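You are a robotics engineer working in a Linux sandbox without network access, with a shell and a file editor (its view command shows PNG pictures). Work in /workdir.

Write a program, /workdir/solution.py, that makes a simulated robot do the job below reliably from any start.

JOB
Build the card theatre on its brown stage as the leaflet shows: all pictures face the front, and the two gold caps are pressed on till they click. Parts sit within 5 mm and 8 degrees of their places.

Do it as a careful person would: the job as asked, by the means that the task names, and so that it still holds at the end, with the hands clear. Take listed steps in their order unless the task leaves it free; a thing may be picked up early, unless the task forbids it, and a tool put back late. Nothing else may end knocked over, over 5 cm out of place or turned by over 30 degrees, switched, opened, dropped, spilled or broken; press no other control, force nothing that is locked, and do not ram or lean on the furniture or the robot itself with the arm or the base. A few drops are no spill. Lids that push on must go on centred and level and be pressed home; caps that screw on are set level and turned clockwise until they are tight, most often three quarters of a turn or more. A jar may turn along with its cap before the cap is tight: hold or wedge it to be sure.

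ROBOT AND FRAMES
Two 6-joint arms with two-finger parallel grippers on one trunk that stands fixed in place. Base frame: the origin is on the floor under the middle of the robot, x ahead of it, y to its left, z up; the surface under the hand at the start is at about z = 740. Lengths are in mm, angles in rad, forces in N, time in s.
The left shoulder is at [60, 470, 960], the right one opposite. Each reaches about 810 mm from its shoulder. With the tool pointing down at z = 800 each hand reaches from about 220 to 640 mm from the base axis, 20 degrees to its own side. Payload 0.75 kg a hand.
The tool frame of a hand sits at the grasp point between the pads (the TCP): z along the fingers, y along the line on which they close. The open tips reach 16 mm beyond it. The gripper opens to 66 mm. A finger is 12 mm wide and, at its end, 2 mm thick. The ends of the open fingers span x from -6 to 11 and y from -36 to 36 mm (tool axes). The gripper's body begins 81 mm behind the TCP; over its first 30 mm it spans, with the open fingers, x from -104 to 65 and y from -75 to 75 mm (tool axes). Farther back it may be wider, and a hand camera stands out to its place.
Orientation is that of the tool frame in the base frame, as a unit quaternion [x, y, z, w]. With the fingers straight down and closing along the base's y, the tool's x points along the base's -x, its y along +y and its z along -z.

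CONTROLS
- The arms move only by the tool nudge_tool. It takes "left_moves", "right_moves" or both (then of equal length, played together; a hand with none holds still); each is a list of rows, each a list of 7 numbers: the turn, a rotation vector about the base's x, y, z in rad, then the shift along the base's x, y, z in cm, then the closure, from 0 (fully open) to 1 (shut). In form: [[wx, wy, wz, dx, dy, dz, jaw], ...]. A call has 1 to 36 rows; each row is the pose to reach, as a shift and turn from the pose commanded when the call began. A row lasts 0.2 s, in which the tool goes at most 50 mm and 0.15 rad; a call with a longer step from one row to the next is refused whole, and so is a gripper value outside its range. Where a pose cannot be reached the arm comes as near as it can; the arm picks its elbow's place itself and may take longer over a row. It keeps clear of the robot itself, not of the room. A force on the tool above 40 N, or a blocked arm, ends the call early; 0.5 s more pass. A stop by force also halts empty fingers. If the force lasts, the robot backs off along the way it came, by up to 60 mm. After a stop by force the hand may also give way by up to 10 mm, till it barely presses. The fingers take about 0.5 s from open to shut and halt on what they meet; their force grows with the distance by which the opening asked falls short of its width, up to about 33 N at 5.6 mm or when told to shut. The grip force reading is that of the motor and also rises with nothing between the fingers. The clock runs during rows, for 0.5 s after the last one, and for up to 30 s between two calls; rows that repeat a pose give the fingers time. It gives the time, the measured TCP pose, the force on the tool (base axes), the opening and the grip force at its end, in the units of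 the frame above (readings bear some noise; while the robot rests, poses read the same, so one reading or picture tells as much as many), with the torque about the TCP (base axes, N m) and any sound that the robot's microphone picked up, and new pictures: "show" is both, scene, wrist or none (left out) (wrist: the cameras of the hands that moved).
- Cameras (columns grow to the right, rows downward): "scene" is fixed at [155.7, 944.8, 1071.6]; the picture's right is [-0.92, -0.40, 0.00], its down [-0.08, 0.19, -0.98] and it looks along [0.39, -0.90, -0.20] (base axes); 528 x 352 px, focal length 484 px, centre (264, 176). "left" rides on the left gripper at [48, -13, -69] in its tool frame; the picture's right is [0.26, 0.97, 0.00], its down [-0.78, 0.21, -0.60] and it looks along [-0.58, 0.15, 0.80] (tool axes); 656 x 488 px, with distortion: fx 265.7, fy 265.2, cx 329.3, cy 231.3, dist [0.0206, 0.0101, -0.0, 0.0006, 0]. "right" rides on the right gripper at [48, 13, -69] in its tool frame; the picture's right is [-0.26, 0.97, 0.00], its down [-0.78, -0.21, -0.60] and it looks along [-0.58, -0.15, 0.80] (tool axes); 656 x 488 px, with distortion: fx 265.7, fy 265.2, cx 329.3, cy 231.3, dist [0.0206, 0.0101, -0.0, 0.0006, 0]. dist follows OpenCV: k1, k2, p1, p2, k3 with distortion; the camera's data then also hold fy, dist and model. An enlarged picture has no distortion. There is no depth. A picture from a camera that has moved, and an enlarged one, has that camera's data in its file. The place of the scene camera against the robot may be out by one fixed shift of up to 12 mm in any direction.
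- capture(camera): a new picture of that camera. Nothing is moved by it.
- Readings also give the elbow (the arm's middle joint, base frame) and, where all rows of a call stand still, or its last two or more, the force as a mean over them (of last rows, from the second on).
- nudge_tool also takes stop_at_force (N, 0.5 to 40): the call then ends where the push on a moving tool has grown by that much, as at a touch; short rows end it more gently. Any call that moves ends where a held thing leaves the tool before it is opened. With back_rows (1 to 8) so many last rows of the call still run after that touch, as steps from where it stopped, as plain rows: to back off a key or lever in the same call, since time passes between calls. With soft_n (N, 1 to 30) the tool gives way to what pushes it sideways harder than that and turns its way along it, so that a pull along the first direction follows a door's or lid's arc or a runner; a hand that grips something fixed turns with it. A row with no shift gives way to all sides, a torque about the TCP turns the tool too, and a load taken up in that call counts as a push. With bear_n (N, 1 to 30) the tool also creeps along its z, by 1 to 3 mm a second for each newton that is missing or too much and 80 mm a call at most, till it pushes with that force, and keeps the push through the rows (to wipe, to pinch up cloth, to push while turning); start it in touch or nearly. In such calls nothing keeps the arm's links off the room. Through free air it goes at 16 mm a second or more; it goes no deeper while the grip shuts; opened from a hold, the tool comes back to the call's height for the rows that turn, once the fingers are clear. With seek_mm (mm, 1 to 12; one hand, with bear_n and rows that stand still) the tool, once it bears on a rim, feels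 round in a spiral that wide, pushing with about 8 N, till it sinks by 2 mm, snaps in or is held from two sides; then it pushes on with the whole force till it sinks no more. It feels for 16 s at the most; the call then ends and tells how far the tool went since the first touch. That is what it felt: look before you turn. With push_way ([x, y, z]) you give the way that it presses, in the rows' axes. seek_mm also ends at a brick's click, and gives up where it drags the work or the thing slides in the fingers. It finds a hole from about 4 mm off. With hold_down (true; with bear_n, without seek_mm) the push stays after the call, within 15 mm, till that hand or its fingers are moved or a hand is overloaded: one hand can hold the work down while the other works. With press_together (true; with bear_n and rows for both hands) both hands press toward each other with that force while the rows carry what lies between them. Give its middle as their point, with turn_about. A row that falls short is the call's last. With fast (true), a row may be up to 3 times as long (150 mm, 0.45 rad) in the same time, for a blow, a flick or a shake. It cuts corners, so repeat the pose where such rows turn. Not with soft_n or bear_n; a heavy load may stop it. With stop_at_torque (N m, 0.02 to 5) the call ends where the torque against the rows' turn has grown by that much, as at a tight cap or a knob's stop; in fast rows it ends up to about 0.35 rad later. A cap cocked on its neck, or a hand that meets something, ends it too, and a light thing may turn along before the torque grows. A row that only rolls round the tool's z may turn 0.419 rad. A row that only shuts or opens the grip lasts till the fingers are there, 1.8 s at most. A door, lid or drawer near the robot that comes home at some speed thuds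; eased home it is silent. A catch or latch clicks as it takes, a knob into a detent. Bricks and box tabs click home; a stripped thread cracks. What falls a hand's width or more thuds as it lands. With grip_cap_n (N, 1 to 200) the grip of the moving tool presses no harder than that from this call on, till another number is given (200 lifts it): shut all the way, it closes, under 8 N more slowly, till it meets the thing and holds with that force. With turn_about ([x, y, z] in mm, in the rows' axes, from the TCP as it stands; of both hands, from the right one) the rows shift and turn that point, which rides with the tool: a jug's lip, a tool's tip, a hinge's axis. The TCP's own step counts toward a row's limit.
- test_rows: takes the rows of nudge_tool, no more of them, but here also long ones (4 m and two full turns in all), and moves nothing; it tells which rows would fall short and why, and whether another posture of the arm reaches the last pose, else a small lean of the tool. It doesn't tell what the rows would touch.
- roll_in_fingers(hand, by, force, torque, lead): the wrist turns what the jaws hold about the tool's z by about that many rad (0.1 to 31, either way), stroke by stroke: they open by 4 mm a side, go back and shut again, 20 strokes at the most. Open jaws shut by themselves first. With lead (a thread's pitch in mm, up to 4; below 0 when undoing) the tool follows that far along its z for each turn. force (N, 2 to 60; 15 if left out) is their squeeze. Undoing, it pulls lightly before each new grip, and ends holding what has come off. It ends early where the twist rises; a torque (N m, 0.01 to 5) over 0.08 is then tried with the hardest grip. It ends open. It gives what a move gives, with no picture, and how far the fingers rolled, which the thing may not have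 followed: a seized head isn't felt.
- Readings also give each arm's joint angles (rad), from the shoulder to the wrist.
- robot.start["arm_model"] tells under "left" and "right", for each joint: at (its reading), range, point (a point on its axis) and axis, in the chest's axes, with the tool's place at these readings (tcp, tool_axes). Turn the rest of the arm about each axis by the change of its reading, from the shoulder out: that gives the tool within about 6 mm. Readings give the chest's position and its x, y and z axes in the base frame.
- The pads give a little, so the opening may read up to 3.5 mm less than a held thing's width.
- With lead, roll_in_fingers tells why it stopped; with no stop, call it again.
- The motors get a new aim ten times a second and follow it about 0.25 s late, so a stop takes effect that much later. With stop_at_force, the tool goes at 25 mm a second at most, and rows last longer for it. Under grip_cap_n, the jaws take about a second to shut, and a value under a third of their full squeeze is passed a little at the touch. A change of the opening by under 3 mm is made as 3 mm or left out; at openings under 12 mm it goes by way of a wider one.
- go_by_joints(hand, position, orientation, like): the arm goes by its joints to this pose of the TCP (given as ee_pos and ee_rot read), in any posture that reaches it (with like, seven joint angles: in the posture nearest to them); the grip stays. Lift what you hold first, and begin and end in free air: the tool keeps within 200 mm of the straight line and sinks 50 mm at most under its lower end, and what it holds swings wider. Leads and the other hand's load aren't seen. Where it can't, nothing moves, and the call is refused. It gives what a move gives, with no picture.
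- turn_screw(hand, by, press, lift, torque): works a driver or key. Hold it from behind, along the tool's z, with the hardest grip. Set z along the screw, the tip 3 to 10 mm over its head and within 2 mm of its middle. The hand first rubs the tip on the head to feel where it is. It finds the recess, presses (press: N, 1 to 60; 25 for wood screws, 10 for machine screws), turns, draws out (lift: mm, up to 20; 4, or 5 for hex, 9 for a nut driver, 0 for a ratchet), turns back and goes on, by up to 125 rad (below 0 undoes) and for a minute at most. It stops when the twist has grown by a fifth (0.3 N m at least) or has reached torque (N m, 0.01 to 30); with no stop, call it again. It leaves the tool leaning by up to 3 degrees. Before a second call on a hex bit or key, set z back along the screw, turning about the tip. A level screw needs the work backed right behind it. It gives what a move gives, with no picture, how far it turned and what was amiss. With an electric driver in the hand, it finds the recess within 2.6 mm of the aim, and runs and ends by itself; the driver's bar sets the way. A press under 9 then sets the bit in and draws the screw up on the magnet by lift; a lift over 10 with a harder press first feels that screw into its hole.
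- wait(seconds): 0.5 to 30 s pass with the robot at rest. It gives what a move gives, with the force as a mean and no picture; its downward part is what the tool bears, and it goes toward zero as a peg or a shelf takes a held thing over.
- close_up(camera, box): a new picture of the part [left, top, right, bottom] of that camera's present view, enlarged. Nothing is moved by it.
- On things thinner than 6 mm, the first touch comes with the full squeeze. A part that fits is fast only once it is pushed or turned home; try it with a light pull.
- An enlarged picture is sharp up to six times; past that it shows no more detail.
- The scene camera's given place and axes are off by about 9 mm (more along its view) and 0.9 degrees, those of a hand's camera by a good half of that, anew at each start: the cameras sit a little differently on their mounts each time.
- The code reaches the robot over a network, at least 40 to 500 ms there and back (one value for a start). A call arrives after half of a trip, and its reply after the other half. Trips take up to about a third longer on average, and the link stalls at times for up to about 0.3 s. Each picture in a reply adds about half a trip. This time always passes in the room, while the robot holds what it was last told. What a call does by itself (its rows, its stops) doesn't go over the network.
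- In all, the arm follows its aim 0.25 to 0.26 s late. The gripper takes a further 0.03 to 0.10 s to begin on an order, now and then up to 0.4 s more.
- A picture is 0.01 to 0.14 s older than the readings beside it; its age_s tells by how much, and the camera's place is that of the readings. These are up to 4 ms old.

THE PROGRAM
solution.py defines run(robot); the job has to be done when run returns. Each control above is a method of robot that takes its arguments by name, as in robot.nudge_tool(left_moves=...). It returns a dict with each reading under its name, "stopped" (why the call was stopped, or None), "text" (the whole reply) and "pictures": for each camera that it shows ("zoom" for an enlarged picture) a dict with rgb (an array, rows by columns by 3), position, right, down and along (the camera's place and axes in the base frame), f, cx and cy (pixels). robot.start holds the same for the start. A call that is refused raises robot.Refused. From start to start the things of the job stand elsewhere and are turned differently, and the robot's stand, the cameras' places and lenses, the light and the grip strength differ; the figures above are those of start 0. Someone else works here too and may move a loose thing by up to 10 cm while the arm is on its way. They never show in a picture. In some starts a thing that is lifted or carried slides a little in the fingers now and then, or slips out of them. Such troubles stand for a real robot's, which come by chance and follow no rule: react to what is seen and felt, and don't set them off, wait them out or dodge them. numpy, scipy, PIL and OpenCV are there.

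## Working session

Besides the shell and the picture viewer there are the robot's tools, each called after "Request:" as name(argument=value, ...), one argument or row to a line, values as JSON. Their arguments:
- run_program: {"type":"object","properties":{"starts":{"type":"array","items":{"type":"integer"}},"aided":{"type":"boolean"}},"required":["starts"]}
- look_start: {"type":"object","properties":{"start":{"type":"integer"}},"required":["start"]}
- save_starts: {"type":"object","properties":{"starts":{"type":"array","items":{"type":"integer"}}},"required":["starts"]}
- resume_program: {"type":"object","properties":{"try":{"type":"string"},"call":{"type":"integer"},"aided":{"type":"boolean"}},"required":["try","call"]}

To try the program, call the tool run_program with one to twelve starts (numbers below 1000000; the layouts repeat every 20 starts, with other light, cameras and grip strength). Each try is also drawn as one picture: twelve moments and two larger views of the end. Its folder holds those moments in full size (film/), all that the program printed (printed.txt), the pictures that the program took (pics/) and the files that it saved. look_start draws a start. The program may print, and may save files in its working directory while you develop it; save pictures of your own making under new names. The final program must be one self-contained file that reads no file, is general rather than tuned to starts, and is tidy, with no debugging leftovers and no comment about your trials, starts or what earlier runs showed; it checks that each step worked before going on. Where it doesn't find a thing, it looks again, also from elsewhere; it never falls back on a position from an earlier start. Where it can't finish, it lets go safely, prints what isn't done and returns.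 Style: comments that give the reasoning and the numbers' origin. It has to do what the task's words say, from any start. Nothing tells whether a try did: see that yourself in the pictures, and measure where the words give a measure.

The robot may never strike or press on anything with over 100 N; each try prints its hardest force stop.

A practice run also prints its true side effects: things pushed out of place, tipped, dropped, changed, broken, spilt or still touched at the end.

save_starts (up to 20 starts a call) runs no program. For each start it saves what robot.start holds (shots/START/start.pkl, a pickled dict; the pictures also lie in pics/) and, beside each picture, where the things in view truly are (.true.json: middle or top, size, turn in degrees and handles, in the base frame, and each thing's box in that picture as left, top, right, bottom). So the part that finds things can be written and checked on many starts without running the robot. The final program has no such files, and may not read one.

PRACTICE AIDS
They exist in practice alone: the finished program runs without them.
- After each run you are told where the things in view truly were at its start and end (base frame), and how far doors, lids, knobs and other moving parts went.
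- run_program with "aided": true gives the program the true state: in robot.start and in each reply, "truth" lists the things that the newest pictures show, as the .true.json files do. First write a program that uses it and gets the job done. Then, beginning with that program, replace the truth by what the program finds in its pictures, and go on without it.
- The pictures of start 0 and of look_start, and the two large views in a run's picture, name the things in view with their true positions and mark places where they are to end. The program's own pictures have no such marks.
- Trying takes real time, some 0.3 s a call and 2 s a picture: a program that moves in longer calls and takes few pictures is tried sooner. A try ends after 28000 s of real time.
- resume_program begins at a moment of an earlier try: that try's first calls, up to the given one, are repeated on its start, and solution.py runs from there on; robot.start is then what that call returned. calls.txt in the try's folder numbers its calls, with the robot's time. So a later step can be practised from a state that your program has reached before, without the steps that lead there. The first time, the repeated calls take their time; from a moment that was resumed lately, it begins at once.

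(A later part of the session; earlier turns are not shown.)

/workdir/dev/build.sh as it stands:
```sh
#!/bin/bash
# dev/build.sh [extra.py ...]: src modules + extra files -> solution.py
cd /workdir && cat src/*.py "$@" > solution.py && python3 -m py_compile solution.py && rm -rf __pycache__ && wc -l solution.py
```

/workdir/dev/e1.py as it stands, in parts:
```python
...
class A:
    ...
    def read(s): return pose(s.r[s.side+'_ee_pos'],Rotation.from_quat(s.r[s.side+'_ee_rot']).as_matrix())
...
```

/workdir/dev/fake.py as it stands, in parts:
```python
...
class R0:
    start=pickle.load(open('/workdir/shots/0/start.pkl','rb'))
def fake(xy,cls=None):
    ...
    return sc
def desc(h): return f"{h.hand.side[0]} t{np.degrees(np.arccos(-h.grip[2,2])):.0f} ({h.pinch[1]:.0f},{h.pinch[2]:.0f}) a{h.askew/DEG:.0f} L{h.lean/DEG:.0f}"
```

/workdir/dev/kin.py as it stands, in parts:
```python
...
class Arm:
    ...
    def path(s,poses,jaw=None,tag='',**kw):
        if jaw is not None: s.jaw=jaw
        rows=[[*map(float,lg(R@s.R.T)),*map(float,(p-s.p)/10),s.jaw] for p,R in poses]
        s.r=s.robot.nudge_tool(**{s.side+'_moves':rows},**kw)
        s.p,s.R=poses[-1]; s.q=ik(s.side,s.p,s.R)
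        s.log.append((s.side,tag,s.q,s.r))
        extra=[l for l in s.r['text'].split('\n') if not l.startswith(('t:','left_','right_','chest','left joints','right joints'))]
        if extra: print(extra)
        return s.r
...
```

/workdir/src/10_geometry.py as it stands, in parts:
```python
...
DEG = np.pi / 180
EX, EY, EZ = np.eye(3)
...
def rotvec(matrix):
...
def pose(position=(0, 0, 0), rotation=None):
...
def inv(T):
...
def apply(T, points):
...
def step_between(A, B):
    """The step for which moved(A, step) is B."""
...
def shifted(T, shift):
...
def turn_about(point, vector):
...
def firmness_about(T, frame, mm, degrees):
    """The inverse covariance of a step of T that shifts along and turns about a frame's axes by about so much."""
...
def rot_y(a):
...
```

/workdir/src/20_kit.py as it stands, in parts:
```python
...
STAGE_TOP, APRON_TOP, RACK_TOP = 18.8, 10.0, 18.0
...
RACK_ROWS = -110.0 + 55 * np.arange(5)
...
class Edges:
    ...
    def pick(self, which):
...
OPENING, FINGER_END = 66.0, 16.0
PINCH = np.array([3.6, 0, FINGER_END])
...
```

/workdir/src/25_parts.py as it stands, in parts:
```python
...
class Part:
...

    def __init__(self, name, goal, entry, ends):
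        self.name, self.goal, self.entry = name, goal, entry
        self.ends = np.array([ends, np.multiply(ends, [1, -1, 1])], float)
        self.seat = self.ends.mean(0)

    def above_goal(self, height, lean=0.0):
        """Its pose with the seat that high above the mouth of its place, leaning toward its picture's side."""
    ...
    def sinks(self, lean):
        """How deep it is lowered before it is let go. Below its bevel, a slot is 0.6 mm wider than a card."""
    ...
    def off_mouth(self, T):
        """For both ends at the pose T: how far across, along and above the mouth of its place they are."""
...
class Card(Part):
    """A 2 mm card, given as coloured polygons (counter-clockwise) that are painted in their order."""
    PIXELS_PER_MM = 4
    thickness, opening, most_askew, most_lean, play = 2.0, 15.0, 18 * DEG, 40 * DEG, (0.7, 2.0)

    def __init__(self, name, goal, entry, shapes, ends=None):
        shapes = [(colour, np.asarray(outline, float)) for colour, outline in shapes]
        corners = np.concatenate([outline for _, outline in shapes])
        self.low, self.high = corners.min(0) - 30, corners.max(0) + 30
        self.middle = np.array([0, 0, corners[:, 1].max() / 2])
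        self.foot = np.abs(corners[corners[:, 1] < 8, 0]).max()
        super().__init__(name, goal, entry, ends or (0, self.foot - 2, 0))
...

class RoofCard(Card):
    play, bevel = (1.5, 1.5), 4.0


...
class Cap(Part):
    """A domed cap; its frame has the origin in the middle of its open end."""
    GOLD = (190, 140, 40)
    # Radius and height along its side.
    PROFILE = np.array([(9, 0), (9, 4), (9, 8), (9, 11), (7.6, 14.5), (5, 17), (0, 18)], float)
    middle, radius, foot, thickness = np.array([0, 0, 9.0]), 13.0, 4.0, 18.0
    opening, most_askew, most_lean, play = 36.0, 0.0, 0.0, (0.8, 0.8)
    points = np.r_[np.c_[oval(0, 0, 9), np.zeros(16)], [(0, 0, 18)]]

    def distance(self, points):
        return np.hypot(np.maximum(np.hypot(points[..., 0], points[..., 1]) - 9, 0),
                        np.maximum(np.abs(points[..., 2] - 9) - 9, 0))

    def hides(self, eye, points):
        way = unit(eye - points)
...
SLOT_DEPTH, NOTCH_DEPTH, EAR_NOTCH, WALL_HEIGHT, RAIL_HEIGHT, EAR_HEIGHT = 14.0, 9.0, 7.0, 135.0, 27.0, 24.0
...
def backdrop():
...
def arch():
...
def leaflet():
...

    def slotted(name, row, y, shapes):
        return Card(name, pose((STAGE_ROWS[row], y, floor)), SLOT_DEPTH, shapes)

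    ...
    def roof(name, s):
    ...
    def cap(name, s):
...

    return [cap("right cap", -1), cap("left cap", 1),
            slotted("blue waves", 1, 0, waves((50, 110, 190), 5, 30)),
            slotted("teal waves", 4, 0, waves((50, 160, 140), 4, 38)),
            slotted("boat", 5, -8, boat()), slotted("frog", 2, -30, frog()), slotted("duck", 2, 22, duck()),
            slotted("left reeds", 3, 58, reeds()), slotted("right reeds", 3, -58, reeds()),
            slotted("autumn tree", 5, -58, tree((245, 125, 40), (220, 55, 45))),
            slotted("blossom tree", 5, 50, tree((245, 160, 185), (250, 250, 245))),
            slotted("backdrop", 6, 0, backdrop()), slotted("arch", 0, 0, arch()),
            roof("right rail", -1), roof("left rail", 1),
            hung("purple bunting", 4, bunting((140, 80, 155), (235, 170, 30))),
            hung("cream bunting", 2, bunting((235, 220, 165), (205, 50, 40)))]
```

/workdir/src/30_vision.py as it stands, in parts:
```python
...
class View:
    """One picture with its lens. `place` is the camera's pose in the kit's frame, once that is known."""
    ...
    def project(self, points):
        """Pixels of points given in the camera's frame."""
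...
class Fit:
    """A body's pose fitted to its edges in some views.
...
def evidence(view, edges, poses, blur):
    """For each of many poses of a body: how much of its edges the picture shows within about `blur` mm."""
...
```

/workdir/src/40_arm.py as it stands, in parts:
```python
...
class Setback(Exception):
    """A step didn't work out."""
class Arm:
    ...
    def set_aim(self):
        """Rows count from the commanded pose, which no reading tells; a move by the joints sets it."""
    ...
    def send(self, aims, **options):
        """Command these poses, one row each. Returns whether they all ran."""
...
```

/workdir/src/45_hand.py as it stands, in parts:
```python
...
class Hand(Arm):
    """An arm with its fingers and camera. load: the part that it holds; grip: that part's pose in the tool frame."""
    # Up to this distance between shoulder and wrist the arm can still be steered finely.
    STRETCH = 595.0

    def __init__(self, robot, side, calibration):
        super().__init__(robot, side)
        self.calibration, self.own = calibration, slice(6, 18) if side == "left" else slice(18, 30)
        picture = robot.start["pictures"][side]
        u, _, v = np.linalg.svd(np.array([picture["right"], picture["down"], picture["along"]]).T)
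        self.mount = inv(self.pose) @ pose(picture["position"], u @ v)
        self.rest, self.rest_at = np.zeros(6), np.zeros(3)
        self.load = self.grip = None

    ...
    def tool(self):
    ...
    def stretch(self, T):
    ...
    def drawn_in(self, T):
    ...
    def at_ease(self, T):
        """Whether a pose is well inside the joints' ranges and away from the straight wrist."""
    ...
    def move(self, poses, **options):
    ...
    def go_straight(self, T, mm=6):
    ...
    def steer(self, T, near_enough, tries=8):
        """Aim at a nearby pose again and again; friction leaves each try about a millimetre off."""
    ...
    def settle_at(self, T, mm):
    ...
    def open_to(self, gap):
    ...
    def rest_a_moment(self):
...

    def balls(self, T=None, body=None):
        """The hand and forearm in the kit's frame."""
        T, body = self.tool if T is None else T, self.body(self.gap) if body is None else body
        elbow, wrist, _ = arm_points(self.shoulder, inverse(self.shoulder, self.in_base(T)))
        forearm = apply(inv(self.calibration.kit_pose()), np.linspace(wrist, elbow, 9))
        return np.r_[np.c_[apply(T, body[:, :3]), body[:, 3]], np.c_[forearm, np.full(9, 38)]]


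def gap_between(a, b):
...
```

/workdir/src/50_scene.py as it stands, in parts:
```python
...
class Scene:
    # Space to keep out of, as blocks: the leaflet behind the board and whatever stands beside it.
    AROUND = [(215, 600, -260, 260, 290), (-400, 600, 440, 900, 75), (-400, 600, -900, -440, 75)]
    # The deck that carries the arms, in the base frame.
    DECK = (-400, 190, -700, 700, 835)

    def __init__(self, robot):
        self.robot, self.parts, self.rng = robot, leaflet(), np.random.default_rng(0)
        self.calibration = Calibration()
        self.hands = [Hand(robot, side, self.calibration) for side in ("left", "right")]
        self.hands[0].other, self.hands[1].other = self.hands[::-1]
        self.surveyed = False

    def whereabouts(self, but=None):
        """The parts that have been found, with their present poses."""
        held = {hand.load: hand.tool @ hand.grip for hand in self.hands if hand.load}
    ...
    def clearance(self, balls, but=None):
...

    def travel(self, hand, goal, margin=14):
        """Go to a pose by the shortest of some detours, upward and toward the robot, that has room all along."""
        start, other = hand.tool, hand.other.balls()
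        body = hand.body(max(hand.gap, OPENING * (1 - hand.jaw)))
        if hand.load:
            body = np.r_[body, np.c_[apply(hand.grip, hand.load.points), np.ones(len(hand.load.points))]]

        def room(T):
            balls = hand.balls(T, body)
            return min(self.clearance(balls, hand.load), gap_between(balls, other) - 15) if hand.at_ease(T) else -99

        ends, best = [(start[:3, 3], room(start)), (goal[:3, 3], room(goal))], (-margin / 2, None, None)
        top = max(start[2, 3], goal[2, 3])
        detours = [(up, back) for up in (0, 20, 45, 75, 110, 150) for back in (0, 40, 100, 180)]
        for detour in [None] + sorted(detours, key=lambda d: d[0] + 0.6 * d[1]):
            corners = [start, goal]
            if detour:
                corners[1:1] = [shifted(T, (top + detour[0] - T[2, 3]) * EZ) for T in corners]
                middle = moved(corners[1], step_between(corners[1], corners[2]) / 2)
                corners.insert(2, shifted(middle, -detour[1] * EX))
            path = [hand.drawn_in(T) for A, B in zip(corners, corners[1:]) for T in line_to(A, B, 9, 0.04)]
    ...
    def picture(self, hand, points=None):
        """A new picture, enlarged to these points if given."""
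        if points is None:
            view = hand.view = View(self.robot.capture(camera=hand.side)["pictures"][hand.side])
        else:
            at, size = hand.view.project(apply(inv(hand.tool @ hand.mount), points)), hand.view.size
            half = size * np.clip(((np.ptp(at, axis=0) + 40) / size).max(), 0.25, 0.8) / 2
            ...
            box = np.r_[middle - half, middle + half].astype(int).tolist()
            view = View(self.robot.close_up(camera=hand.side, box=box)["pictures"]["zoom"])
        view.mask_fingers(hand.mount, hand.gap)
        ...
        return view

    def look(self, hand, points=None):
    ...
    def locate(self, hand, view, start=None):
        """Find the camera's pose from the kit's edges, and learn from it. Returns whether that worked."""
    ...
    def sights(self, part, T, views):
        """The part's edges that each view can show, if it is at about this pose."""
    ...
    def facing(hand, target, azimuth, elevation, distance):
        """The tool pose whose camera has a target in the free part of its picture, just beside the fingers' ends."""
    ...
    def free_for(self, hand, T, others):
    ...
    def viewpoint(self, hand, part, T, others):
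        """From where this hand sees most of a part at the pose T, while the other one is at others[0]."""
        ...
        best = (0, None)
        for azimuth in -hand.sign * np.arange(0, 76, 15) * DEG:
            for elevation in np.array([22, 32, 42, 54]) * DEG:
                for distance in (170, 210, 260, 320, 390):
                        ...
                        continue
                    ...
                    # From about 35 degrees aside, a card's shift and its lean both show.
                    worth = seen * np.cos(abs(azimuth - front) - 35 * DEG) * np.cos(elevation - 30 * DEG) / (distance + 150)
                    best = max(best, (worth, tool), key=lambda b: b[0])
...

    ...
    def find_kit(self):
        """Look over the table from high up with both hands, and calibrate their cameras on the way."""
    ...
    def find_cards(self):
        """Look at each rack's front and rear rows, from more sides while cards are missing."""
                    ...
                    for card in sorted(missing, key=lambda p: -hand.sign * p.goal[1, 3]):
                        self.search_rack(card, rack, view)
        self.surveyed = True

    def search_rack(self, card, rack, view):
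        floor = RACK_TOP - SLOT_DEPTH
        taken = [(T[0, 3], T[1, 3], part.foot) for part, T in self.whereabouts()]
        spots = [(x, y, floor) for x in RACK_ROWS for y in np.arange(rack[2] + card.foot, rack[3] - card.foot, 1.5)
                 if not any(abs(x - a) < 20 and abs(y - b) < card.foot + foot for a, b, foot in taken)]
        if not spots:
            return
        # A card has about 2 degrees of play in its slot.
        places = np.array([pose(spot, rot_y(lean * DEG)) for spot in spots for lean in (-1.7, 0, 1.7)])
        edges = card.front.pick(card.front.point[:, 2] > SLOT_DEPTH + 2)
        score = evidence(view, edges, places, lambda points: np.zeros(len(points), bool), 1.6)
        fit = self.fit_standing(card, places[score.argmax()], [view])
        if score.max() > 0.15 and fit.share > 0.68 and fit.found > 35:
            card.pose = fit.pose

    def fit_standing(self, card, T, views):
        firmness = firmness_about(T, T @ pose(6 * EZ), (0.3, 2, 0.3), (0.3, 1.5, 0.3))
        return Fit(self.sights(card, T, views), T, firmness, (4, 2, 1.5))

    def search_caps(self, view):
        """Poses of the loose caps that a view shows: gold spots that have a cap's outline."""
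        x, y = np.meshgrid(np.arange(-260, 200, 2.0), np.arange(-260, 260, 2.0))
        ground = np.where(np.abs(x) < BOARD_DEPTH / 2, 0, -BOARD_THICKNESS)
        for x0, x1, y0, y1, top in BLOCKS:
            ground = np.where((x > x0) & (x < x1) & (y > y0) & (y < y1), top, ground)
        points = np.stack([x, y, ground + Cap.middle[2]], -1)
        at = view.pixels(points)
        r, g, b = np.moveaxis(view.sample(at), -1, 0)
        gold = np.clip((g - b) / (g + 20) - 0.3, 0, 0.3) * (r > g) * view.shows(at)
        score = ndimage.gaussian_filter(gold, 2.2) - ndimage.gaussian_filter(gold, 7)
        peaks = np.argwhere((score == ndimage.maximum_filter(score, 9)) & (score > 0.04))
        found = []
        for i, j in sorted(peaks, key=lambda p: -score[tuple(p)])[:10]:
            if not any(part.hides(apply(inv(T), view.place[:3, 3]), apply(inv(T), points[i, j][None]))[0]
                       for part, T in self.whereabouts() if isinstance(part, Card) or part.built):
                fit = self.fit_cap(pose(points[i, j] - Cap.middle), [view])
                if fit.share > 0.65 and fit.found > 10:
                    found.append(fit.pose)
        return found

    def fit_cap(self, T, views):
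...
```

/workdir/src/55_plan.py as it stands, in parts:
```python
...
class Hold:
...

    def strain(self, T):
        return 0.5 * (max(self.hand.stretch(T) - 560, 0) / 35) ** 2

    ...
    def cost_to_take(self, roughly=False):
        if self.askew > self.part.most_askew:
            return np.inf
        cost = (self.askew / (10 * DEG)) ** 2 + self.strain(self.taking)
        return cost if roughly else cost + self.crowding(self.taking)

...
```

```bash
cd /workdir && python3 - <<'EOF'
s=open('src/25_parts.py').read()
s=s.replace("thickness, opening, most_askew, most_lean, play = 2.0, 15.0, 18 * DEG, 40 * DEG, (0.7, 2.0)","thickness, opening, most_lean, play = 2.0, 15.0, 40 * DEG, (0.7, 2.0)")
s=s.replace("opening, most_askew, most_lean, play = 36.0, 0.0, 0.0, (0.8, 0.8)","opening, most_lean, play = 36.0, 0.0, (0.8, 0.8)")
s=s.replace('''class RoofCard(Card):''','''class Wall(Card):
    """A card that carries the roof."""


class RoofCard(Card):''')
s=s.replace('''    def slotted(name, row, y, shapes):
        return Card(''','''    def slotted(name, row, y, shapes, kind=Card):
        return kind(''').replace('backdrop()), slotted("arch", 0, 0, arch()),','backdrop(), Wall), slotted("arch", 0, 0, arch(), Wall),')
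open('src/25_parts.py','w').write(s)

s=open('src/55_plan.py').read()
s=s.replace('''        if self.askew > self.part.most_askew:
            return np.inf
''','''        # Fingers that are askew twist the card, and that would jam a short one in its slot.
        if self.askew > min(self.part.most_lean, (25 if self.pinch[2] > 65 else 4) * DEG):
            return np.inf
''')
open('src/55_plan.py','w').write(s)

s=open('src/45_hand.py').read()
s=s.replace("self.load = self.grip = None","self.load, self.grip, self.doubt = None, None, 0.0")
s=s.replace('''load: the part that it holds; grip: that part's pose in the tool frame."""''','''

    load: the part that it holds; grip: that part's pose in the tool frame; doubt: by how many rad the part may
    have turned in the fingers since it was last seen.
    """''').replace('camera. \n','camera.\n')
s=s.replace('''    def balls(self, T=None, body=None):
        """The hand and forearm in the kit's frame."""
        T, body = self.tool if T is None else T, self.body(self.gap) if body is None else body
''','''    def laden_body(self):
        body = self.body(round(max(self.gap, OPENING * (1 - self.jaw))))
        if not self.load:
            return body
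        points = apply(self.grip, self.load.points)
        return np.r_[body, np.c_[points, 1 + self.doubt * np.linalg.norm(points - PINCH, axis=1)]]

    def balls(self, T=None, body=None):
        """The hand and forearm in the kit's frame."""
        T, body = self.tool if T is None else T, self.body(round(self.gap)) if body is None else body
''')
open('src/45_hand.py','w').write(s)

s=open('src/50_scene.py').read()
a=s.index('    def travel(self'); b=s.index('        top = max(start[2, 3]')
s=s[:a]+'''    def room(self, hand, T, other):
        """The least distance from a hand and its load, at the pose T, to anything else."""
        balls = hand.balls(T, hand.laden_body())
        return min(self.clearance(balls, hand.load), gap_between(balls, other) - 15) if hand.at_ease(T) else -99

    def clear_above(self, hand, T, room):
        """The lowest pose above T that has this much room."""
        other = hand.other.balls()
        for up in range(0, 240, 4):
            above = hand.drawn_in(shifted(T, up * EZ))
            if self.room(hand, above, other) >= room:
                return above
        raise Setback(f"the {hand.side} hand has no room")

    def travel(self, hand, goal, margin=16):
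        """Go to a pose by the shortest of some detours, upward and toward the robot, that has room all along."""
        start, room = hand.tool, functools.partial(self.room, hand, other=hand.other.balls())
        ends, best = [(start[:3, 3], room(start)), (goal[:3, 3], room(goal))], (-margin / 2, None, None)
'''+s[b:]
a=s.index('    def search_rack(self'); b=s.index('    def search_caps(self')
s=s[:a]+'''    def search_rack(self, card, rack, view):
        floor = RACK_TOP - SLOT_DEPTH
        taken = [(T[0, 3], T[1, 3], part.foot) for part, T in self.whereabouts()]
        spots = [(x, y, floor) for x in RACK_ROWS for y in np.arange(rack[2] + card.foot, rack[3] - card.foot, 1.5)
                 if not any(abs(x - a) < 20 and abs(y - b) < card.foot + foot for a, b, foot in taken)]
        if spots:
            places = np.array([pose(spot, rot_y(lean)) for spot in spots for lean in self.SLOT_LEANS])
            score = evidence(view, card.front.pick(card.front.point[:, 2] > SLOT_DEPTH + 2), places, 1.6)
            fit = self.best_fit(card, places, score, [view], self.in_slot)
            if score.max() > 0.12 and fit.share > 0.68 and fit.found > 35:
                card.pose = fit.pose

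    @staticmethod
    def in_slot(T):
        return firmness_about(T, T @ pose(6 * EZ), (0.3, 2, 0.3), (0.3, 1.5, 0.3))

    def best_fit(self, part, poses, score, views, firmness):
        """Fit from the few likeliest of many poses; waves and flags repeat, so the likeliest may be wrong."""
        fits, score = [], score.copy()
        corners = np.array([(0, part.radius, 0, 1), (0, -part.radius, 2 * part.middle[2], 1)]).T
        while len(fits) < 4 and score.max() > -1:
            T = poses[score.argmax()]
            score[np.linalg.norm((poses - T) @ corners, axis=1).max(1) < 6] = -1
            fits.append(Fit(self.sights(part, T, views), T, firmness(T), (4, 2, 1.5)))
        return max(fits, key=lambda fit: fit.found * fit.share ** 2)

    def fit_near(self, part, T, poses, views, firmness, blur=1.4):
        """Fit a part that is at one of many poses round T."""
        _, _, edges = self.sights(part, T, views[:1])[0]
        poses = np.array(poses)
        score = evidence(views[0], edges, poses, blur) if len(edges.point) else np.zeros(len(poses))
        return self.best_fit(part, poses, score, views, firmness)

    def fit_standing(self, card, T, views):
        upright = pose(T[:3, 3])
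        return self.fit_near(card, T, [upright @ pose(rotation=rot_y(a)) for a in self.SLOT_LEANS], views, self.in_slot)

    def fit_built(self, part, views):
        """Fit a part at or not quite down in its place."""
        T = part.above_goal(-part.entry)
        sways = np.arange(-9, 10, 1.5) - part.sway if isinstance(part, RoofCard) else [0]
        poses = [shifted(T, (x, 0, z)) @ turn_about(part.seat, lean * EY) for x in sways
                 for z in np.arange(0, part.entry + 1, 2) for lean in np.arange(-4.5, 5, 1.5) * DEG]
        mm = (2.5, 1, 2) if isinstance(part, Bunting) else (0.4, 2, 2)
        return self.fit_near(part, T, poses, views, lambda T: firmness_about(T, T @ pose(part.seat), mm, (1.5, 1.5, 0.4)))

    def fit_held(self, hand, views):
        """Fit the part in a hand. It lies in the plane between the fingers, but may have slid and turned there."""
        part, pinch = hand.load, hand.tool @ pose(PINCH)
        T, normal = hand.tool @ hand.grip, hand.tool[:3, 1]
        if isinstance(part, Card):
            T = turn_about(pinch[:3, 3], np.cross(T[:3, 0], normal) * np.sign(T[:3, 0] @ normal)) @ T
        T = shifted(T, normal * (normal @ (pinch[:3, 3] - apply(T, part.middle))))
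        lever = np.linalg.norm(apply(T, part.points) - pinch[:3, 3], axis=1).max()
        fits = []
        for mm, degrees, pitch in ((6, 12, 2), (21, 36, 3.5)):
            shifts, turns = np.arange(-mm, mm + 1, pitch), np.linspace(-1, 1, 2 * int(degrees * DEG * lever / pitch) + 3)
            poses = (pinch @ np.array([pose((x, 0, z)) for x in shifts for z in shifts])[:, None]
                     @ np.array([pose(rotation=rot_y(a * degrees * DEG)) for a in turns]) @ inv(pinch) @ T)
            fits.append(self.fit_near(part, T, poses.reshape(-1, 4, 4), views,
                                      lambda T: firmness_about(T, pinch, (3, 0.35, 3), (0.5, 3, 0.5)), 0.7 * pitch))
            if fits[-1].share > 0.75:
                break
        return max(fits, key=lambda fit: fit.found * fit.share ** 2)

'''+s[b:]
s=s.replace('''    DECK = (-400, 190, -700, 700, 835)
''','''    DECK = (-400, 190, -700, 700, 835)
    # A card leans by up to 3 degrees in its slot.
    SLOT_LEANS = np.array([-2.5, -1.2, 0, 1.2, 2.5]) * DEG
''')
s=s.replace('''        for azimuth in -hand.sign * np.arange(0, 76, 15) * DEG:
''','''        for azimuth in -hand.sign * np.arange(0, 76, 12.5) * DEG:
''').replace("worth = seen * np.cos(abs(azimuth - front) - 35 * DEG) * np.cos(elevation - 30 * DEG) / (distance + 150)","""slant = np.cos(1.6 * (abs(azimuth - front) - 33 * DEG)) * np.cos(elevation - 30 * DEG)
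                    worth = seen * slant / (distance + 150)""")
s=s.replace('''    def search_caps(self, view):''','''    def find_cap(self, cap):
        """Look over the board's front, from more places while no loose cap shows, and pick the nearest one."""
        cap.pose = None
        hands = sorted(self.hands, key=lambda hand: hand.stretch(cap.goal))
        for target in ((-110, 0.7 * cap.goal[1, 3], 0), (-110, 110, 0), (-110, -110, 0), (20, 0, 0)):
            for hand in hands:
                stands = [self.facing(hand, np.array(target), -hand.sign * azimuth * DEG, 60 * DEG, far)
                          for azimuth in (15, 40) for far in (240, 300)]
                stands = [T for T in stands if self.free_for(hand, T, [hand.other.balls()])]
                if stands:
                    self.travel(hand, stands[0])
                    found = self.search_caps(self.look(hand))
                    if found:
                        cap.pose = min(found, key=lambda T: np.linalg.norm(T[:3, 3] - cap.goal[:3, 3]))
                        return

    def search_caps(self, view):''')
open('src/50_scene.py','w').write(s)
EOF
cat > src/60_job.py <<'EOF'

# ----------------------------------------------------------------------------------------------
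# The job
# ----------------------------------------------------------------------------------------------

class Job(Scene):

    def build(self, part):
        if isinstance(part, Cap):
            self.find_cap(part)
        if part.pose is None:
            raise Setback(f"the {part.name} isn't to be seen")
        holds = plan(self, part)
        self.take(holds[0])
        if len(holds) > 1:
            self.pass_over(*holds)
        self.watch(holds[-1])
        if isinstance(part, Cap):
            self.press_on(holds[-1])
        else:
            self.slide_in(holds[-1])
        self.check(holds[-1])

    def rise(self, hand, mm):
        hand.go_straight(hand.drawn_in(shifted(hand.tool, mm * EZ)))

    def withdraw(self, hand):
        hand.go_straight(self.clear_above(hand, hand.tool, 9))

    def take(self, hold):
        hand, part = hold.hand, hold.part
        grip = inv(part.pose) @ hold.taking
        hand.jaw = 1 - part.opening / OPENING
        # Only from a little in front does the hand's own camera see a card's picture.
        self.travel(hand, self.clear_above(hand, shifted(hold.taking, (-35 * isinstance(part, Card), 0, 30)), 14))
        view = self.look(hand)
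        fit = self.fit_standing(part, part.pose, [view]) if isinstance(part, Card) else self.fit_cap(part.pose, [view])
        if fit.share > 0.5:
            part.pose = fit.pose
        taking = pose(rotation=hold.taking[:3, :3])
        taking = shifted(taking, apply(part.pose, hold.pinch) - apply(taking, PINCH))
        self.reach_down(hand, taking)
        self.grasp(hand, part)
        lever = np.abs(part.points[:, 1] - hold.pinch[1]).max()
        self.rise(hand, SLOT_DEPTH + 10 + 0.15 * lever)

    def reach_down(self, hand, T):
        above = self.clear_above(hand, shifted(T, 12 * EZ), 9)
        self.travel(hand, above)
        hand.settle_at(above, 2)
        hand.go_straight(shifted(T, 2 * EZ), 5)
        hand.settle_at(T, 1)

    def grasp(self, hand, part):
        hand.open_to(0)
        if hand.gap < 0.4 * part.thickness:
            raise Setback(f"the {hand.side} hand missed the {part.name}")
        hand.load, hand.grip, hand.doubt = part, inv(hand.tool) @ part.pose, 0.15

    def watch(self, hold):
        """Send the free hand to where it sees the part go in."""
        hand, part, viewer = hold.hand, hold.part, hold.hand.other
        others = [hand.balls(T) for T in (hold.placing, hand.tool, shifted(hold.placing, 70 * EZ))]
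        self.travel(viewer, self.viewpoint(viewer, part, part.above_goal(3, hold.lean), others))
        viewer.open_to(OPENING)
        view = self.look(viewer)
        if isinstance(part, RoofCard):
            part.sway = np.mean(self.sways(view))

    def sways(self, view):
        """How far toward the back the tops of the two walls stand."""
        walls = [part for part in self.parts if isinstance(part, Wall)]
        for wall in walls:
            fit = self.fit_standing(wall, wall.goal, [view])
            if fit.share > 0.5:
                wall.pose = fit.pose
        return [apply(wall.pose, (WALL_HEIGHT - 4) * EZ)[0] - wall.goal[0, 3] for wall in walls]

    def measure(self, hand, own=True):
        """See how the part lies in the fingers, and return its pose."""
        part, viewer = hand.load, hand.other
        hand.rest_a_moment()
        points = np.r_[apply(hand.tool @ hand.grip, part.points), apply(part.above_goal(0), part.ends)]
        views = [self.picture(viewer, points)] + [self.picture(hand)] * own if own else [self.picture(viewer, points)]
        for view in views:
            self.locate(view.hand, view)
        fit = self.fit_held(hand, views if isinstance(part, Cap) else views[:1])
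        if fit.share < 0.5:
            raise Setback(f"the {part.name} isn't to be seen in the fingers")
        hand.grip, hand.doubt = inv(hand.tool) @ fit.pose, 0.0
        return fit.pose

    def hover(self, hold):
        """Bring the part to a few mm above its place."""
        hand, part = hold.hand, hold.part
        self.travel(hand, self.clear_above(hand, hold.tool_for(25), 10))
        self.measure(hand, False)
        above = self.clear_above(hand, hold.tool_for(16), 8)
        self.travel(hand, above)
        hand.settle_at(above, 2)
        hand.go_straight(hold.tool_for(7), 5)
        self.measure(hand)

    def lower(self, hold, depth):
        """Line the part up with its place and sink it in, going by the readings."""
        hand, part = hold.hand, hold.part

        def off():
            return part.off_mouth(hand.tool @ hand.grip)

        for _ in range(3):
            hand.steer(hold.tool_for(3), lambda: (np.abs(off() - 3 * EZ) < (*part.play, 2)).all(), 10)
            if hand.steer(hold.tool_for(-min(depth + 1, 6)), lambda: off()[:, 2].max() < -min(depth - 0.5, 3), 3):
                break
        if depth > 6:
            hand.steer(hold.tool_for(-depth), lambda: off()[:, 2].mean() < 1.5 - depth, 4)

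    def slide_in(self, hold):
        hand, part = hold.hand, hold.part
        depth = part.sinks(hold.lean)
        self.hover(hold)
        for _ in range(4):
            self.lower(hold, depth)
            off = part.off_mouth(self.measure(hand))
            if off[:, 2].max() < -0.5 * depth and np.abs(off[:, 0]).max() < 2 * part.play[0] + 1:
                break
            self.rise(hand, 7 - off[:, 2].min())
            self.measure(hand)
        else:
            raise Setback(f"the {part.name} doesn't go in")
        hand.open_to(part.opening)
        hand.load, part.pose = None, part.above_goal(-part.entry)
        if isinstance(part, Wall):
            hand.move([shifted(hand.tool, (part.goal[0, 3] - apply(hand.tool, PINCH)[0] - hand.gap / 2 + 1
                                           - 1.7 * DEG * hold.pinch[2]) * k / 5 * EX) for k in range(1, 6)])
            part.pose = part.goal @ pose(rotation=rot_y(-2.7 * DEG))
            hand.move([shifted(hand.tool, 4 * EX)])
        self.withdraw(hand)

    def press_on(self, hold):
        hand, part = hold.hand, hold.part
        self.hover(hold)
        self.lower(hold, 4)
        hand.send([hand.aim] * 10, bear_n=26, push_way=[0, 0, -1])
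        hand.set_aim()
        hand.open_to(part.opening)
        hand.load, part.pose = None, part.goal
        self.withdraw(hand)

    def check(self, hold):
        part, viewer = hold.part, hold.hand.other
        view = self.look(viewer, apply(part.pose, part.points))
        fit = self.fit_built(part, [view])
        if fit.share < 0.5:
            part.pose = None
            raise Setback(f"the {part.name} isn't in its place")
        part.pose, part.built = fit.pose, True
EOF
cat > dev/dbg.py <<'EOF'

# ---- dev hooks
import pickle, time, os, traceback, sys
np.set_printoptions(precision=1,suppress=True,linewidth=200)
_LAST=[]; _N=[0]; _T0=time.time(); _CALLS=[0]; _F=[None]; _NOW=[0]; _TRUTH=[None]
def log(*a):
    if _F[0] is None: _F[0]=open('log.txt','a')
    print(*a,file=_F[0],flush=True)
def hook(cls,name):
    def deco(f):
        orig=getattr(cls,name)
        setattr(cls,name,lambda self,*a,**k: f(orig,self,*a,**k))
    return deco
@hook(Fit,'__init__')
def _(o,self,*a,**k): o(self,*a,**k); _LAST.append(self); del _LAST[:-20]
def S6(s): return s*[1,1,1,1/DEG,1/DEG,1/DEG]
def overlay(fit,name):
    ims=[]
    for s,cam in fit.searches:
        view=s.view; sc=2
        im=cv2.resize(view.rgb[:,:,::-1].astype(np.uint8),None,fx=sc,fy=sc,interpolation=cv2.INTER_CUBIC)
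        at=view.project(apply(inv(cam)@fit.pose,s.edges.point))
        for p,h in zip(at,s.hit): cv2.circle(im,tuple((((np.clip(p,-99,2000)+.5)*sc-.5)*16).astype(int)),24,(255,255,0) if h else (255,0,255),-1,cv2.LINE_AA,4)
        ims.append(cv2.resize(im,(984,732),interpolation=cv2.INTER_AREA))
    if ims:
        os.makedirs('ov',exist_ok=True); _N[0]+=1; cv2.imwrite(f'ov/{_N[0]:03d}_{name.replace(" ","_")}.jpg',np.hstack(ims)); return f'#{_N[0]}'
@hook(Scene,'locate')
def _(o,self,hand,view,start=None):
    before=hand.tool; del _LAST[:]; ok=o(self,hand,view,start)
    if not _LAST: log('      loc',hand.side[0],'none'); return ok
    f=max(_LAST,key=lambda f:f.found*f.share)
    log('      loc',hand.side[0],'OK' if ok else 'FAIL',f'f{view.f[0]:.0f} n{len(_LAST)} {f.found} {f.share:.2f}',S6(step_between(before,hand.tool)),'' if ok and f.share>.7 or f.expected<60 else overlay(f,'loc'))
    return ok
_EV=[0]
@hook(Scene,'best_fit')
def _(o,self,part,poses,score,views,firm):
    f=o(self,part,poses,score,views,firm); f.ev=score.max(); _LAST.append(f); return f
@hook(Scene,'search_rack')
def _(o,self,card,rack,view):
    del _LAST[:]; o(self,card,rack,view)
    if _LAST and (card.pose is not None or _LAST[-1].share>.55): f=_LAST[-1]; log('      rack',card.name,'FOUND' if card.pose is not None else 'no',f'{f.ev:.2f} {f.found} {f.share:.2f}',f.pose[:3,3],rotvec(f.pose[:3,:3])/DEG)
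def rd(h): r=h.reply; return f"c{_CALLS[0]} t{r['t']:.0f} gap {h.gap} F {r[h.side+'_wrist_force']}"
def fs(f): return f"ev{getattr(f,'ev',0):.2f} {f.found} {f.share:.2f}"
@hook(Scene,'fit_held')
def _(o,self,hand,views):
    T=hand.tool@hand.grip; f=o(self,hand,views); pinch=hand.tool@pose(PINCH); part=hand.load
    rel=inv(pinch)@f.pose@inv(T)@pinch
    log('   held',overlay(f,part.name),fs(f),'chg',S6(step_between(np.eye(4),rel)),'off',part.off_mouth(f.pose).ravel(),'rot',S6(step_between(part.goal,f.pose))[3:],rd(hand)); return f
@hook(Scene,'fit_standing')
def _(o,self,card,T,views):
    f=o(self,card,T,views); log('   stand',card.name,overlay(f,'stand'),fs(f),S6(step_between(T,f.pose))); return f
@hook(Scene,'fit_cap')
def _(o,self,T,views):
    f=o(self,T,views)
    if f.share>.4: log('   cap',overlay(f,'cap'),fs(f),T[:3,3],S6(step_between(T,f.pose))[:3])
    return f
@hook(Scene,'fit_built')
def _(o,self,part,views):
    f=o(self,part,views); log('  BUILT',part.name,overlay(f,'end'),fs(f),S6(step_between(part.goal,f.pose)),f'c{_CALLS[0]}'); return f
@hook(Hand,'steer')
def _(o,self,T,near,tries=8):
    c=_CALLS[0]; ok=o(self,T,near,tries)
    log('     steer',self.side[0],ok,_CALLS[0]-c,self.load.off_mouth(self.tool@self.grip).ravel() if self.load else '',S6(step_between(T,self.tool)),f's{self.stretch(self.tool):.0f}',rd(self)); return ok
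@hook(Hand,'open_to')
def _(o,self,gap,*a,**k):
    T=self.tool; r=o(self,gap,*a,**k); log('     jaw',self.side[0],gap,S6(step_between(T,self.tool)),rd(self)); return r
def desc(h): return f"{h.hand.side[0]} t{np.degrees(np.arccos(-h.grip[2,2])):.0f} ({h.pinch[1]:.0f},{h.pinch[2]:.0f}) a{h.askew/DEG:.0f} L{h.lean/DEG:.0f}"
_plan0=plan
def plan(sc,part,*a,**k):
    hs=_plan0(sc,part,*a,**k); log('==',part.name,' > '.join(map(desc,hs)),f'c{_CALLS[0]} t{_NOW[0]:.0f} real{time.time()-_T0:.0f}'); return hs
@hook(Setback,'__init__')
def _(o,self,*a): o(self,*a); log('SETBACK',*a,f'c{_CALLS[0]}',' < '.join(f.name for f in traceback.extract_stack()[::-1] if f.name not in ('_','<lambda>'))[:90])
class Spy:
    def __init__(self,robot): self._r=robot; self.start=robot.start; self.Refused=robot.Refused
    def __getattr__(self,name):
        def f(**k):
            r=getattr(self._r,name)(**k); _CALLS[0]+=1; _NOW[0]=r.get('t',_NOW[0])
            if r.get('truth'): _TRUTH[0]=r['truth']
            if name not in ('capture','close_up'):
                extra=[l for l in r['text'].split('\n') if l and not l.startswith(('t:','left_','right_','chest','left joints','right joints'))]
                if extra or r['stopped']: log('    !!',f'c{_CALLS[0]}',r['t'],r['stopped'],extra)
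            return r
        return f
def checkpoint(job,name):
    r=job.robot; job.robot=None
    for h in job.hands: h.robot=None
    def ser(x):
        return {k:v for k,v in x.__dict__.items() if k not in ('robot','other','calibration','load','view','hands','parts','reply')}
    pickle.dump(dict(call=_CALLS[0],cal=job.calibration.__dict__,hands=[ser(h) for h in job.hands],loads=[h.load and h.load.name for h in job.hands],
        views=[{k:v for k,v in h.view.__dict__.items() if k not in ('hand','rgb','blind')} for h in job.hands],job={k:v for k,v in ser(job).items() if isinstance(v,(bool,int,float))},
        parts=[(p.pose,p.built,p.sway) for p in job.parts]),open(f'ck_{_CALLS[0]:04d}_{name.replace(" ","_")}.pkl','wb'))
    job.robot=r
    for h in job.hands: h.robot=r
def restore(robot,path):
    d=pickle.load(open(path,'rb')); now=robot.start
    class R0: start=pickle.load(open('/workdir/shots/0/start.pkl','rb'))
    job=Job(R0); job.robot=robot; job.__dict__.update(d['job']); job.calibration.__dict__.update(d['cal']); _CALLS[0]=d['call']
    for p,x in zip(job.parts,d['parts']): p.pose,p.built,p.sway=x
    for h,x,v,l in zip(job.hands,d['hands'],d['views'],d['loads']):
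        h.__dict__.update(x); h.robot=robot; h.view=View.__new__(View); h.view.__dict__.update(v); h.load=next((p for p in job.parts if p.name==l),None)
    if now is not None: job.hands[0].rest_a_moment()
    return job
EOF
cat > dev/e10.py <<'EOF'
def run(robot):
    job=Job(Spy(robot)); job.find_kit(); job.find_cards(); log([p.name for p in job.parts if p.pose is None])
    for part in job.parts:
        checkpoint(job,part.name)
        try: job.build(part)
        except Exception as e:
            log(traceback.format_exc()[-600:] if not isinstance(e,Setback) else '')
            for h in job.hands:
                if h.load: h.open_to(20); h.load.pose=None; h.load=None; job.rise(h,50)
EOF
dev/build.sh dev/dbg.py dev/e10.py
```

```text
1750 solution.py
```

```bash
cd /workdir && python3 - <<'EOF'
s=open('src/55_plan.py').read()
s=s.replace('''    def strain(self, T):''','''    def tool_for(self, height):
        """Where the tool must be for the part, as it really lies in the fingers, to be that high above its place."""
        return self.part.above_goal(height, self.lean) @ inv(self.hand.grip)

    def strain(self, T):''')
open('src/55_plan.py','w').write(s)
EOF
dev/build.sh dev/dbg.py dev/e10.py; cat > /tmp/t.py <<'EOF'
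exec(open('/workdir/dev/fake.py').read())
sc=fake((500,-15),Job)
for n in (0,2,13):
    p=sc.parts[n]; h=plan(sc,p)[0]; print(desc(h)); T=sc.clear_above(h.hand,shifted(h.taking,(-35,0,30)),14); print(T[:3,3]-h.taking[:3,3])
EOF
python3 /tmp/t.py; python3 -m pyflakes solution.py 2>&1 | head
```

```text
1754 solution.py
r t0 (0,5) a0 L0
[-35.   0.  30.]
l t32 (1,23) a0 L0
[-35.   0.  30.]
r t24 (-36,20) a0 L0
[-35.   0.  86.]
python3.13: No module named pyflakes
```

Request:
run_program(
  starts=[6,17],
)

```text
start 6: the program ran to its end; ended at 873 s after 583 calls; force stops 0; side effects: none; picture: runs/023_start6/film.png
truly, at the start (base frame, mm): blue waves card middle [390.0, 302.0, 775.0], turned -90.0 degrees; teal waves card middle [390.0, -227.0, 779.0], turned -90.0 degrees; duck figure middle [390.0, 189.0, 790.0], turned -90.0 degrees; frog figure middle [390.0, -307.0, 787.0], turned -90.0 degrees; boat figure middle [390.0, -367.0, 797.0], turned -90.0 degrees; reeds card middle [445.0, 197.0, 800.0], turned -90.0 degrees; reeds card middle [445.0, -227.0, 800.0], turned -90.0 degrees; blossom tree middle [443.0, 297.0, 808.0], turned -90.0 degrees; autumn tree middle [443.0, -327.0, 808.0], turned -90.0 degrees; backdrop middle [608.0, 257.0, 827.0], turned -90.0 degrees; curtain arch middle [613.0, -287.0, 827.0], turned -90.0 degrees; roof rail middle [500.0, 257.0, 773.0], turned -90.0 degrees; roof rail middle [500.0, -287.0, 773.0], turned -90.0 degrees; purple bunting card middle [555.0, 257.0, 779.0], turned -90.0 degrees; cream bunting card middle [555.0, -287.0, 779.0], turned -90.0 degrees; footlight cap middle [375.0, 69.0, 765.0], turned -90.0 degrees
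truly, at the end (base frame, mm): blue waves card middle [489.0, -15.0, 776.0], turned -90.0 degrees; duck figure middle [510.0, 5.0, 791.0], turned -90.0 degrees; reeds card middle [532.0, 44.0, 801.0], turned -90.0 degrees; reeds card middle [530.0, -73.0, 801.0], turned -90.0 degrees; blossom tree middle [572.0, 35.0, 809.0], turned -90.0 degrees; autumn tree middle [573.0, -72.0, 809.0], turned -90.0 degrees; backdrop middle [596.0, -14.0, 828.0], turned -90.0 degrees; curtain arch middle [470.0, -14.0, 828.0], turned -90.0 degrees; roof rail middle [536.0, 64.0, 891.0], turned 0.0 degrees; roof rail middle [536.0, -92.0, 891.0], turned 180.0 degrees; purple bunting card middle [557.0, -15.0, 892.0], turned -90.0 degrees; cream bunting card middle [516.0, -14.0, 892.0], turned -90.0 degrees; footlight cap middle [375.0, 65.0, 765.0], turned -90.0 degrees; footlight cap middle [358.0, -23.0, 765.0], turned -89.0 degrees; theatre stage middle [515.0, -15.0, 765.0], turned -90.0 degrees; theatre board middle [500.0, -15.0, 757.0], turned -90.0 degrees

start 17: the program ran to its end; ended at 905 s after 645 calls; force stops 0; side effects: none; picture: runs/023_start17/film.png
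truly, at the start (base frame, mm): blue waves card middle [340.0, 352.0, 775.0], turned -90.0 degrees; teal waves card middle [340.0, -177.0, 779.0], turned -90.0 degrees; duck figure middle [340.0, 239.0, 790.0], turned -90.0 degrees; frog figure middle [340.0, -257.0, 787.0], turned -90.0 degrees; boat figure middle [340.0, -317.0, 797.0], turned -90.0 degrees; reeds card middle [395.0, 247.0, 800.0], turned -90.0 degrees; reeds card middle [395.0, -177.0, 800.0], turned -90.0 degrees; blossom tree middle [393.0, 347.0, 808.0], turned -90.0 degrees; autumn tree middle [393.0, -277.0, 808.0], turned -90.0 degrees; backdrop middle [558.0, 307.0, 827.0], turned -90.0 degrees; curtain arch middle [563.0, -237.0, 827.0], turned -90.0 degrees; roof rail middle [450.0, 307.0, 773.0], turned -90.0 degrees; roof rail middle [450.0, -237.0, 773.0], turned -90.0 degrees; purple bunting card middle [505.0, 307.0, 779.0], turned -90.0 degrees; cream bunting card middle [505.0, -237.0, 779.0], turned -90.0 degrees; footlight cap middle [308.0, 139.0, 765.0], turned 68.0 degrees
truly, at the end (base frame, mm): blue waves card middle [439.0, 36.0, 776.0], turned -90.0 degrees; duck figure middle [459.0, 55.0, 792.0], turned -90.0 degrees; frog figure middle [460.0, 6.0, 788.0], turned -91.0 degrees; boat figure middle [523.0, 27.0, 798.0], turned -90.0 degrees; reeds card middle [481.0, 93.0, 801.0], turned -90.0 degrees; reeds card middle [481.0, -23.0, 801.0], turned -90.0 degrees; blossom tree middle [525.0, 85.0, 809.0], turned -90.0 degrees; autumn tree middle [523.0, -23.0, 809.0], turned -90.0 degrees; backdrop middle [544.0, 35.0, 828.0], turned -90.0 degrees; curtain arch middle [418.0, 35.0, 828.0], turned -90.0 degrees; roof rail middle [481.0, 113.0, 891.0], turned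 0.0 degrees; roof rail middle [481.0, -42.0, 891.0], turned -180.0 degrees; purple bunting card middle [502.0, 35.0, 892.0], turned -90.0 degrees; cream bunting card middle [460.0, 36.0, 892.0], turned -90.0 degrees; footlight cap middle [391.0, 71.0, 776.0], turned 70.0 degrees; footlight cap middle [391.0, 1.0, 776.0], turned -91.0 degrees
```

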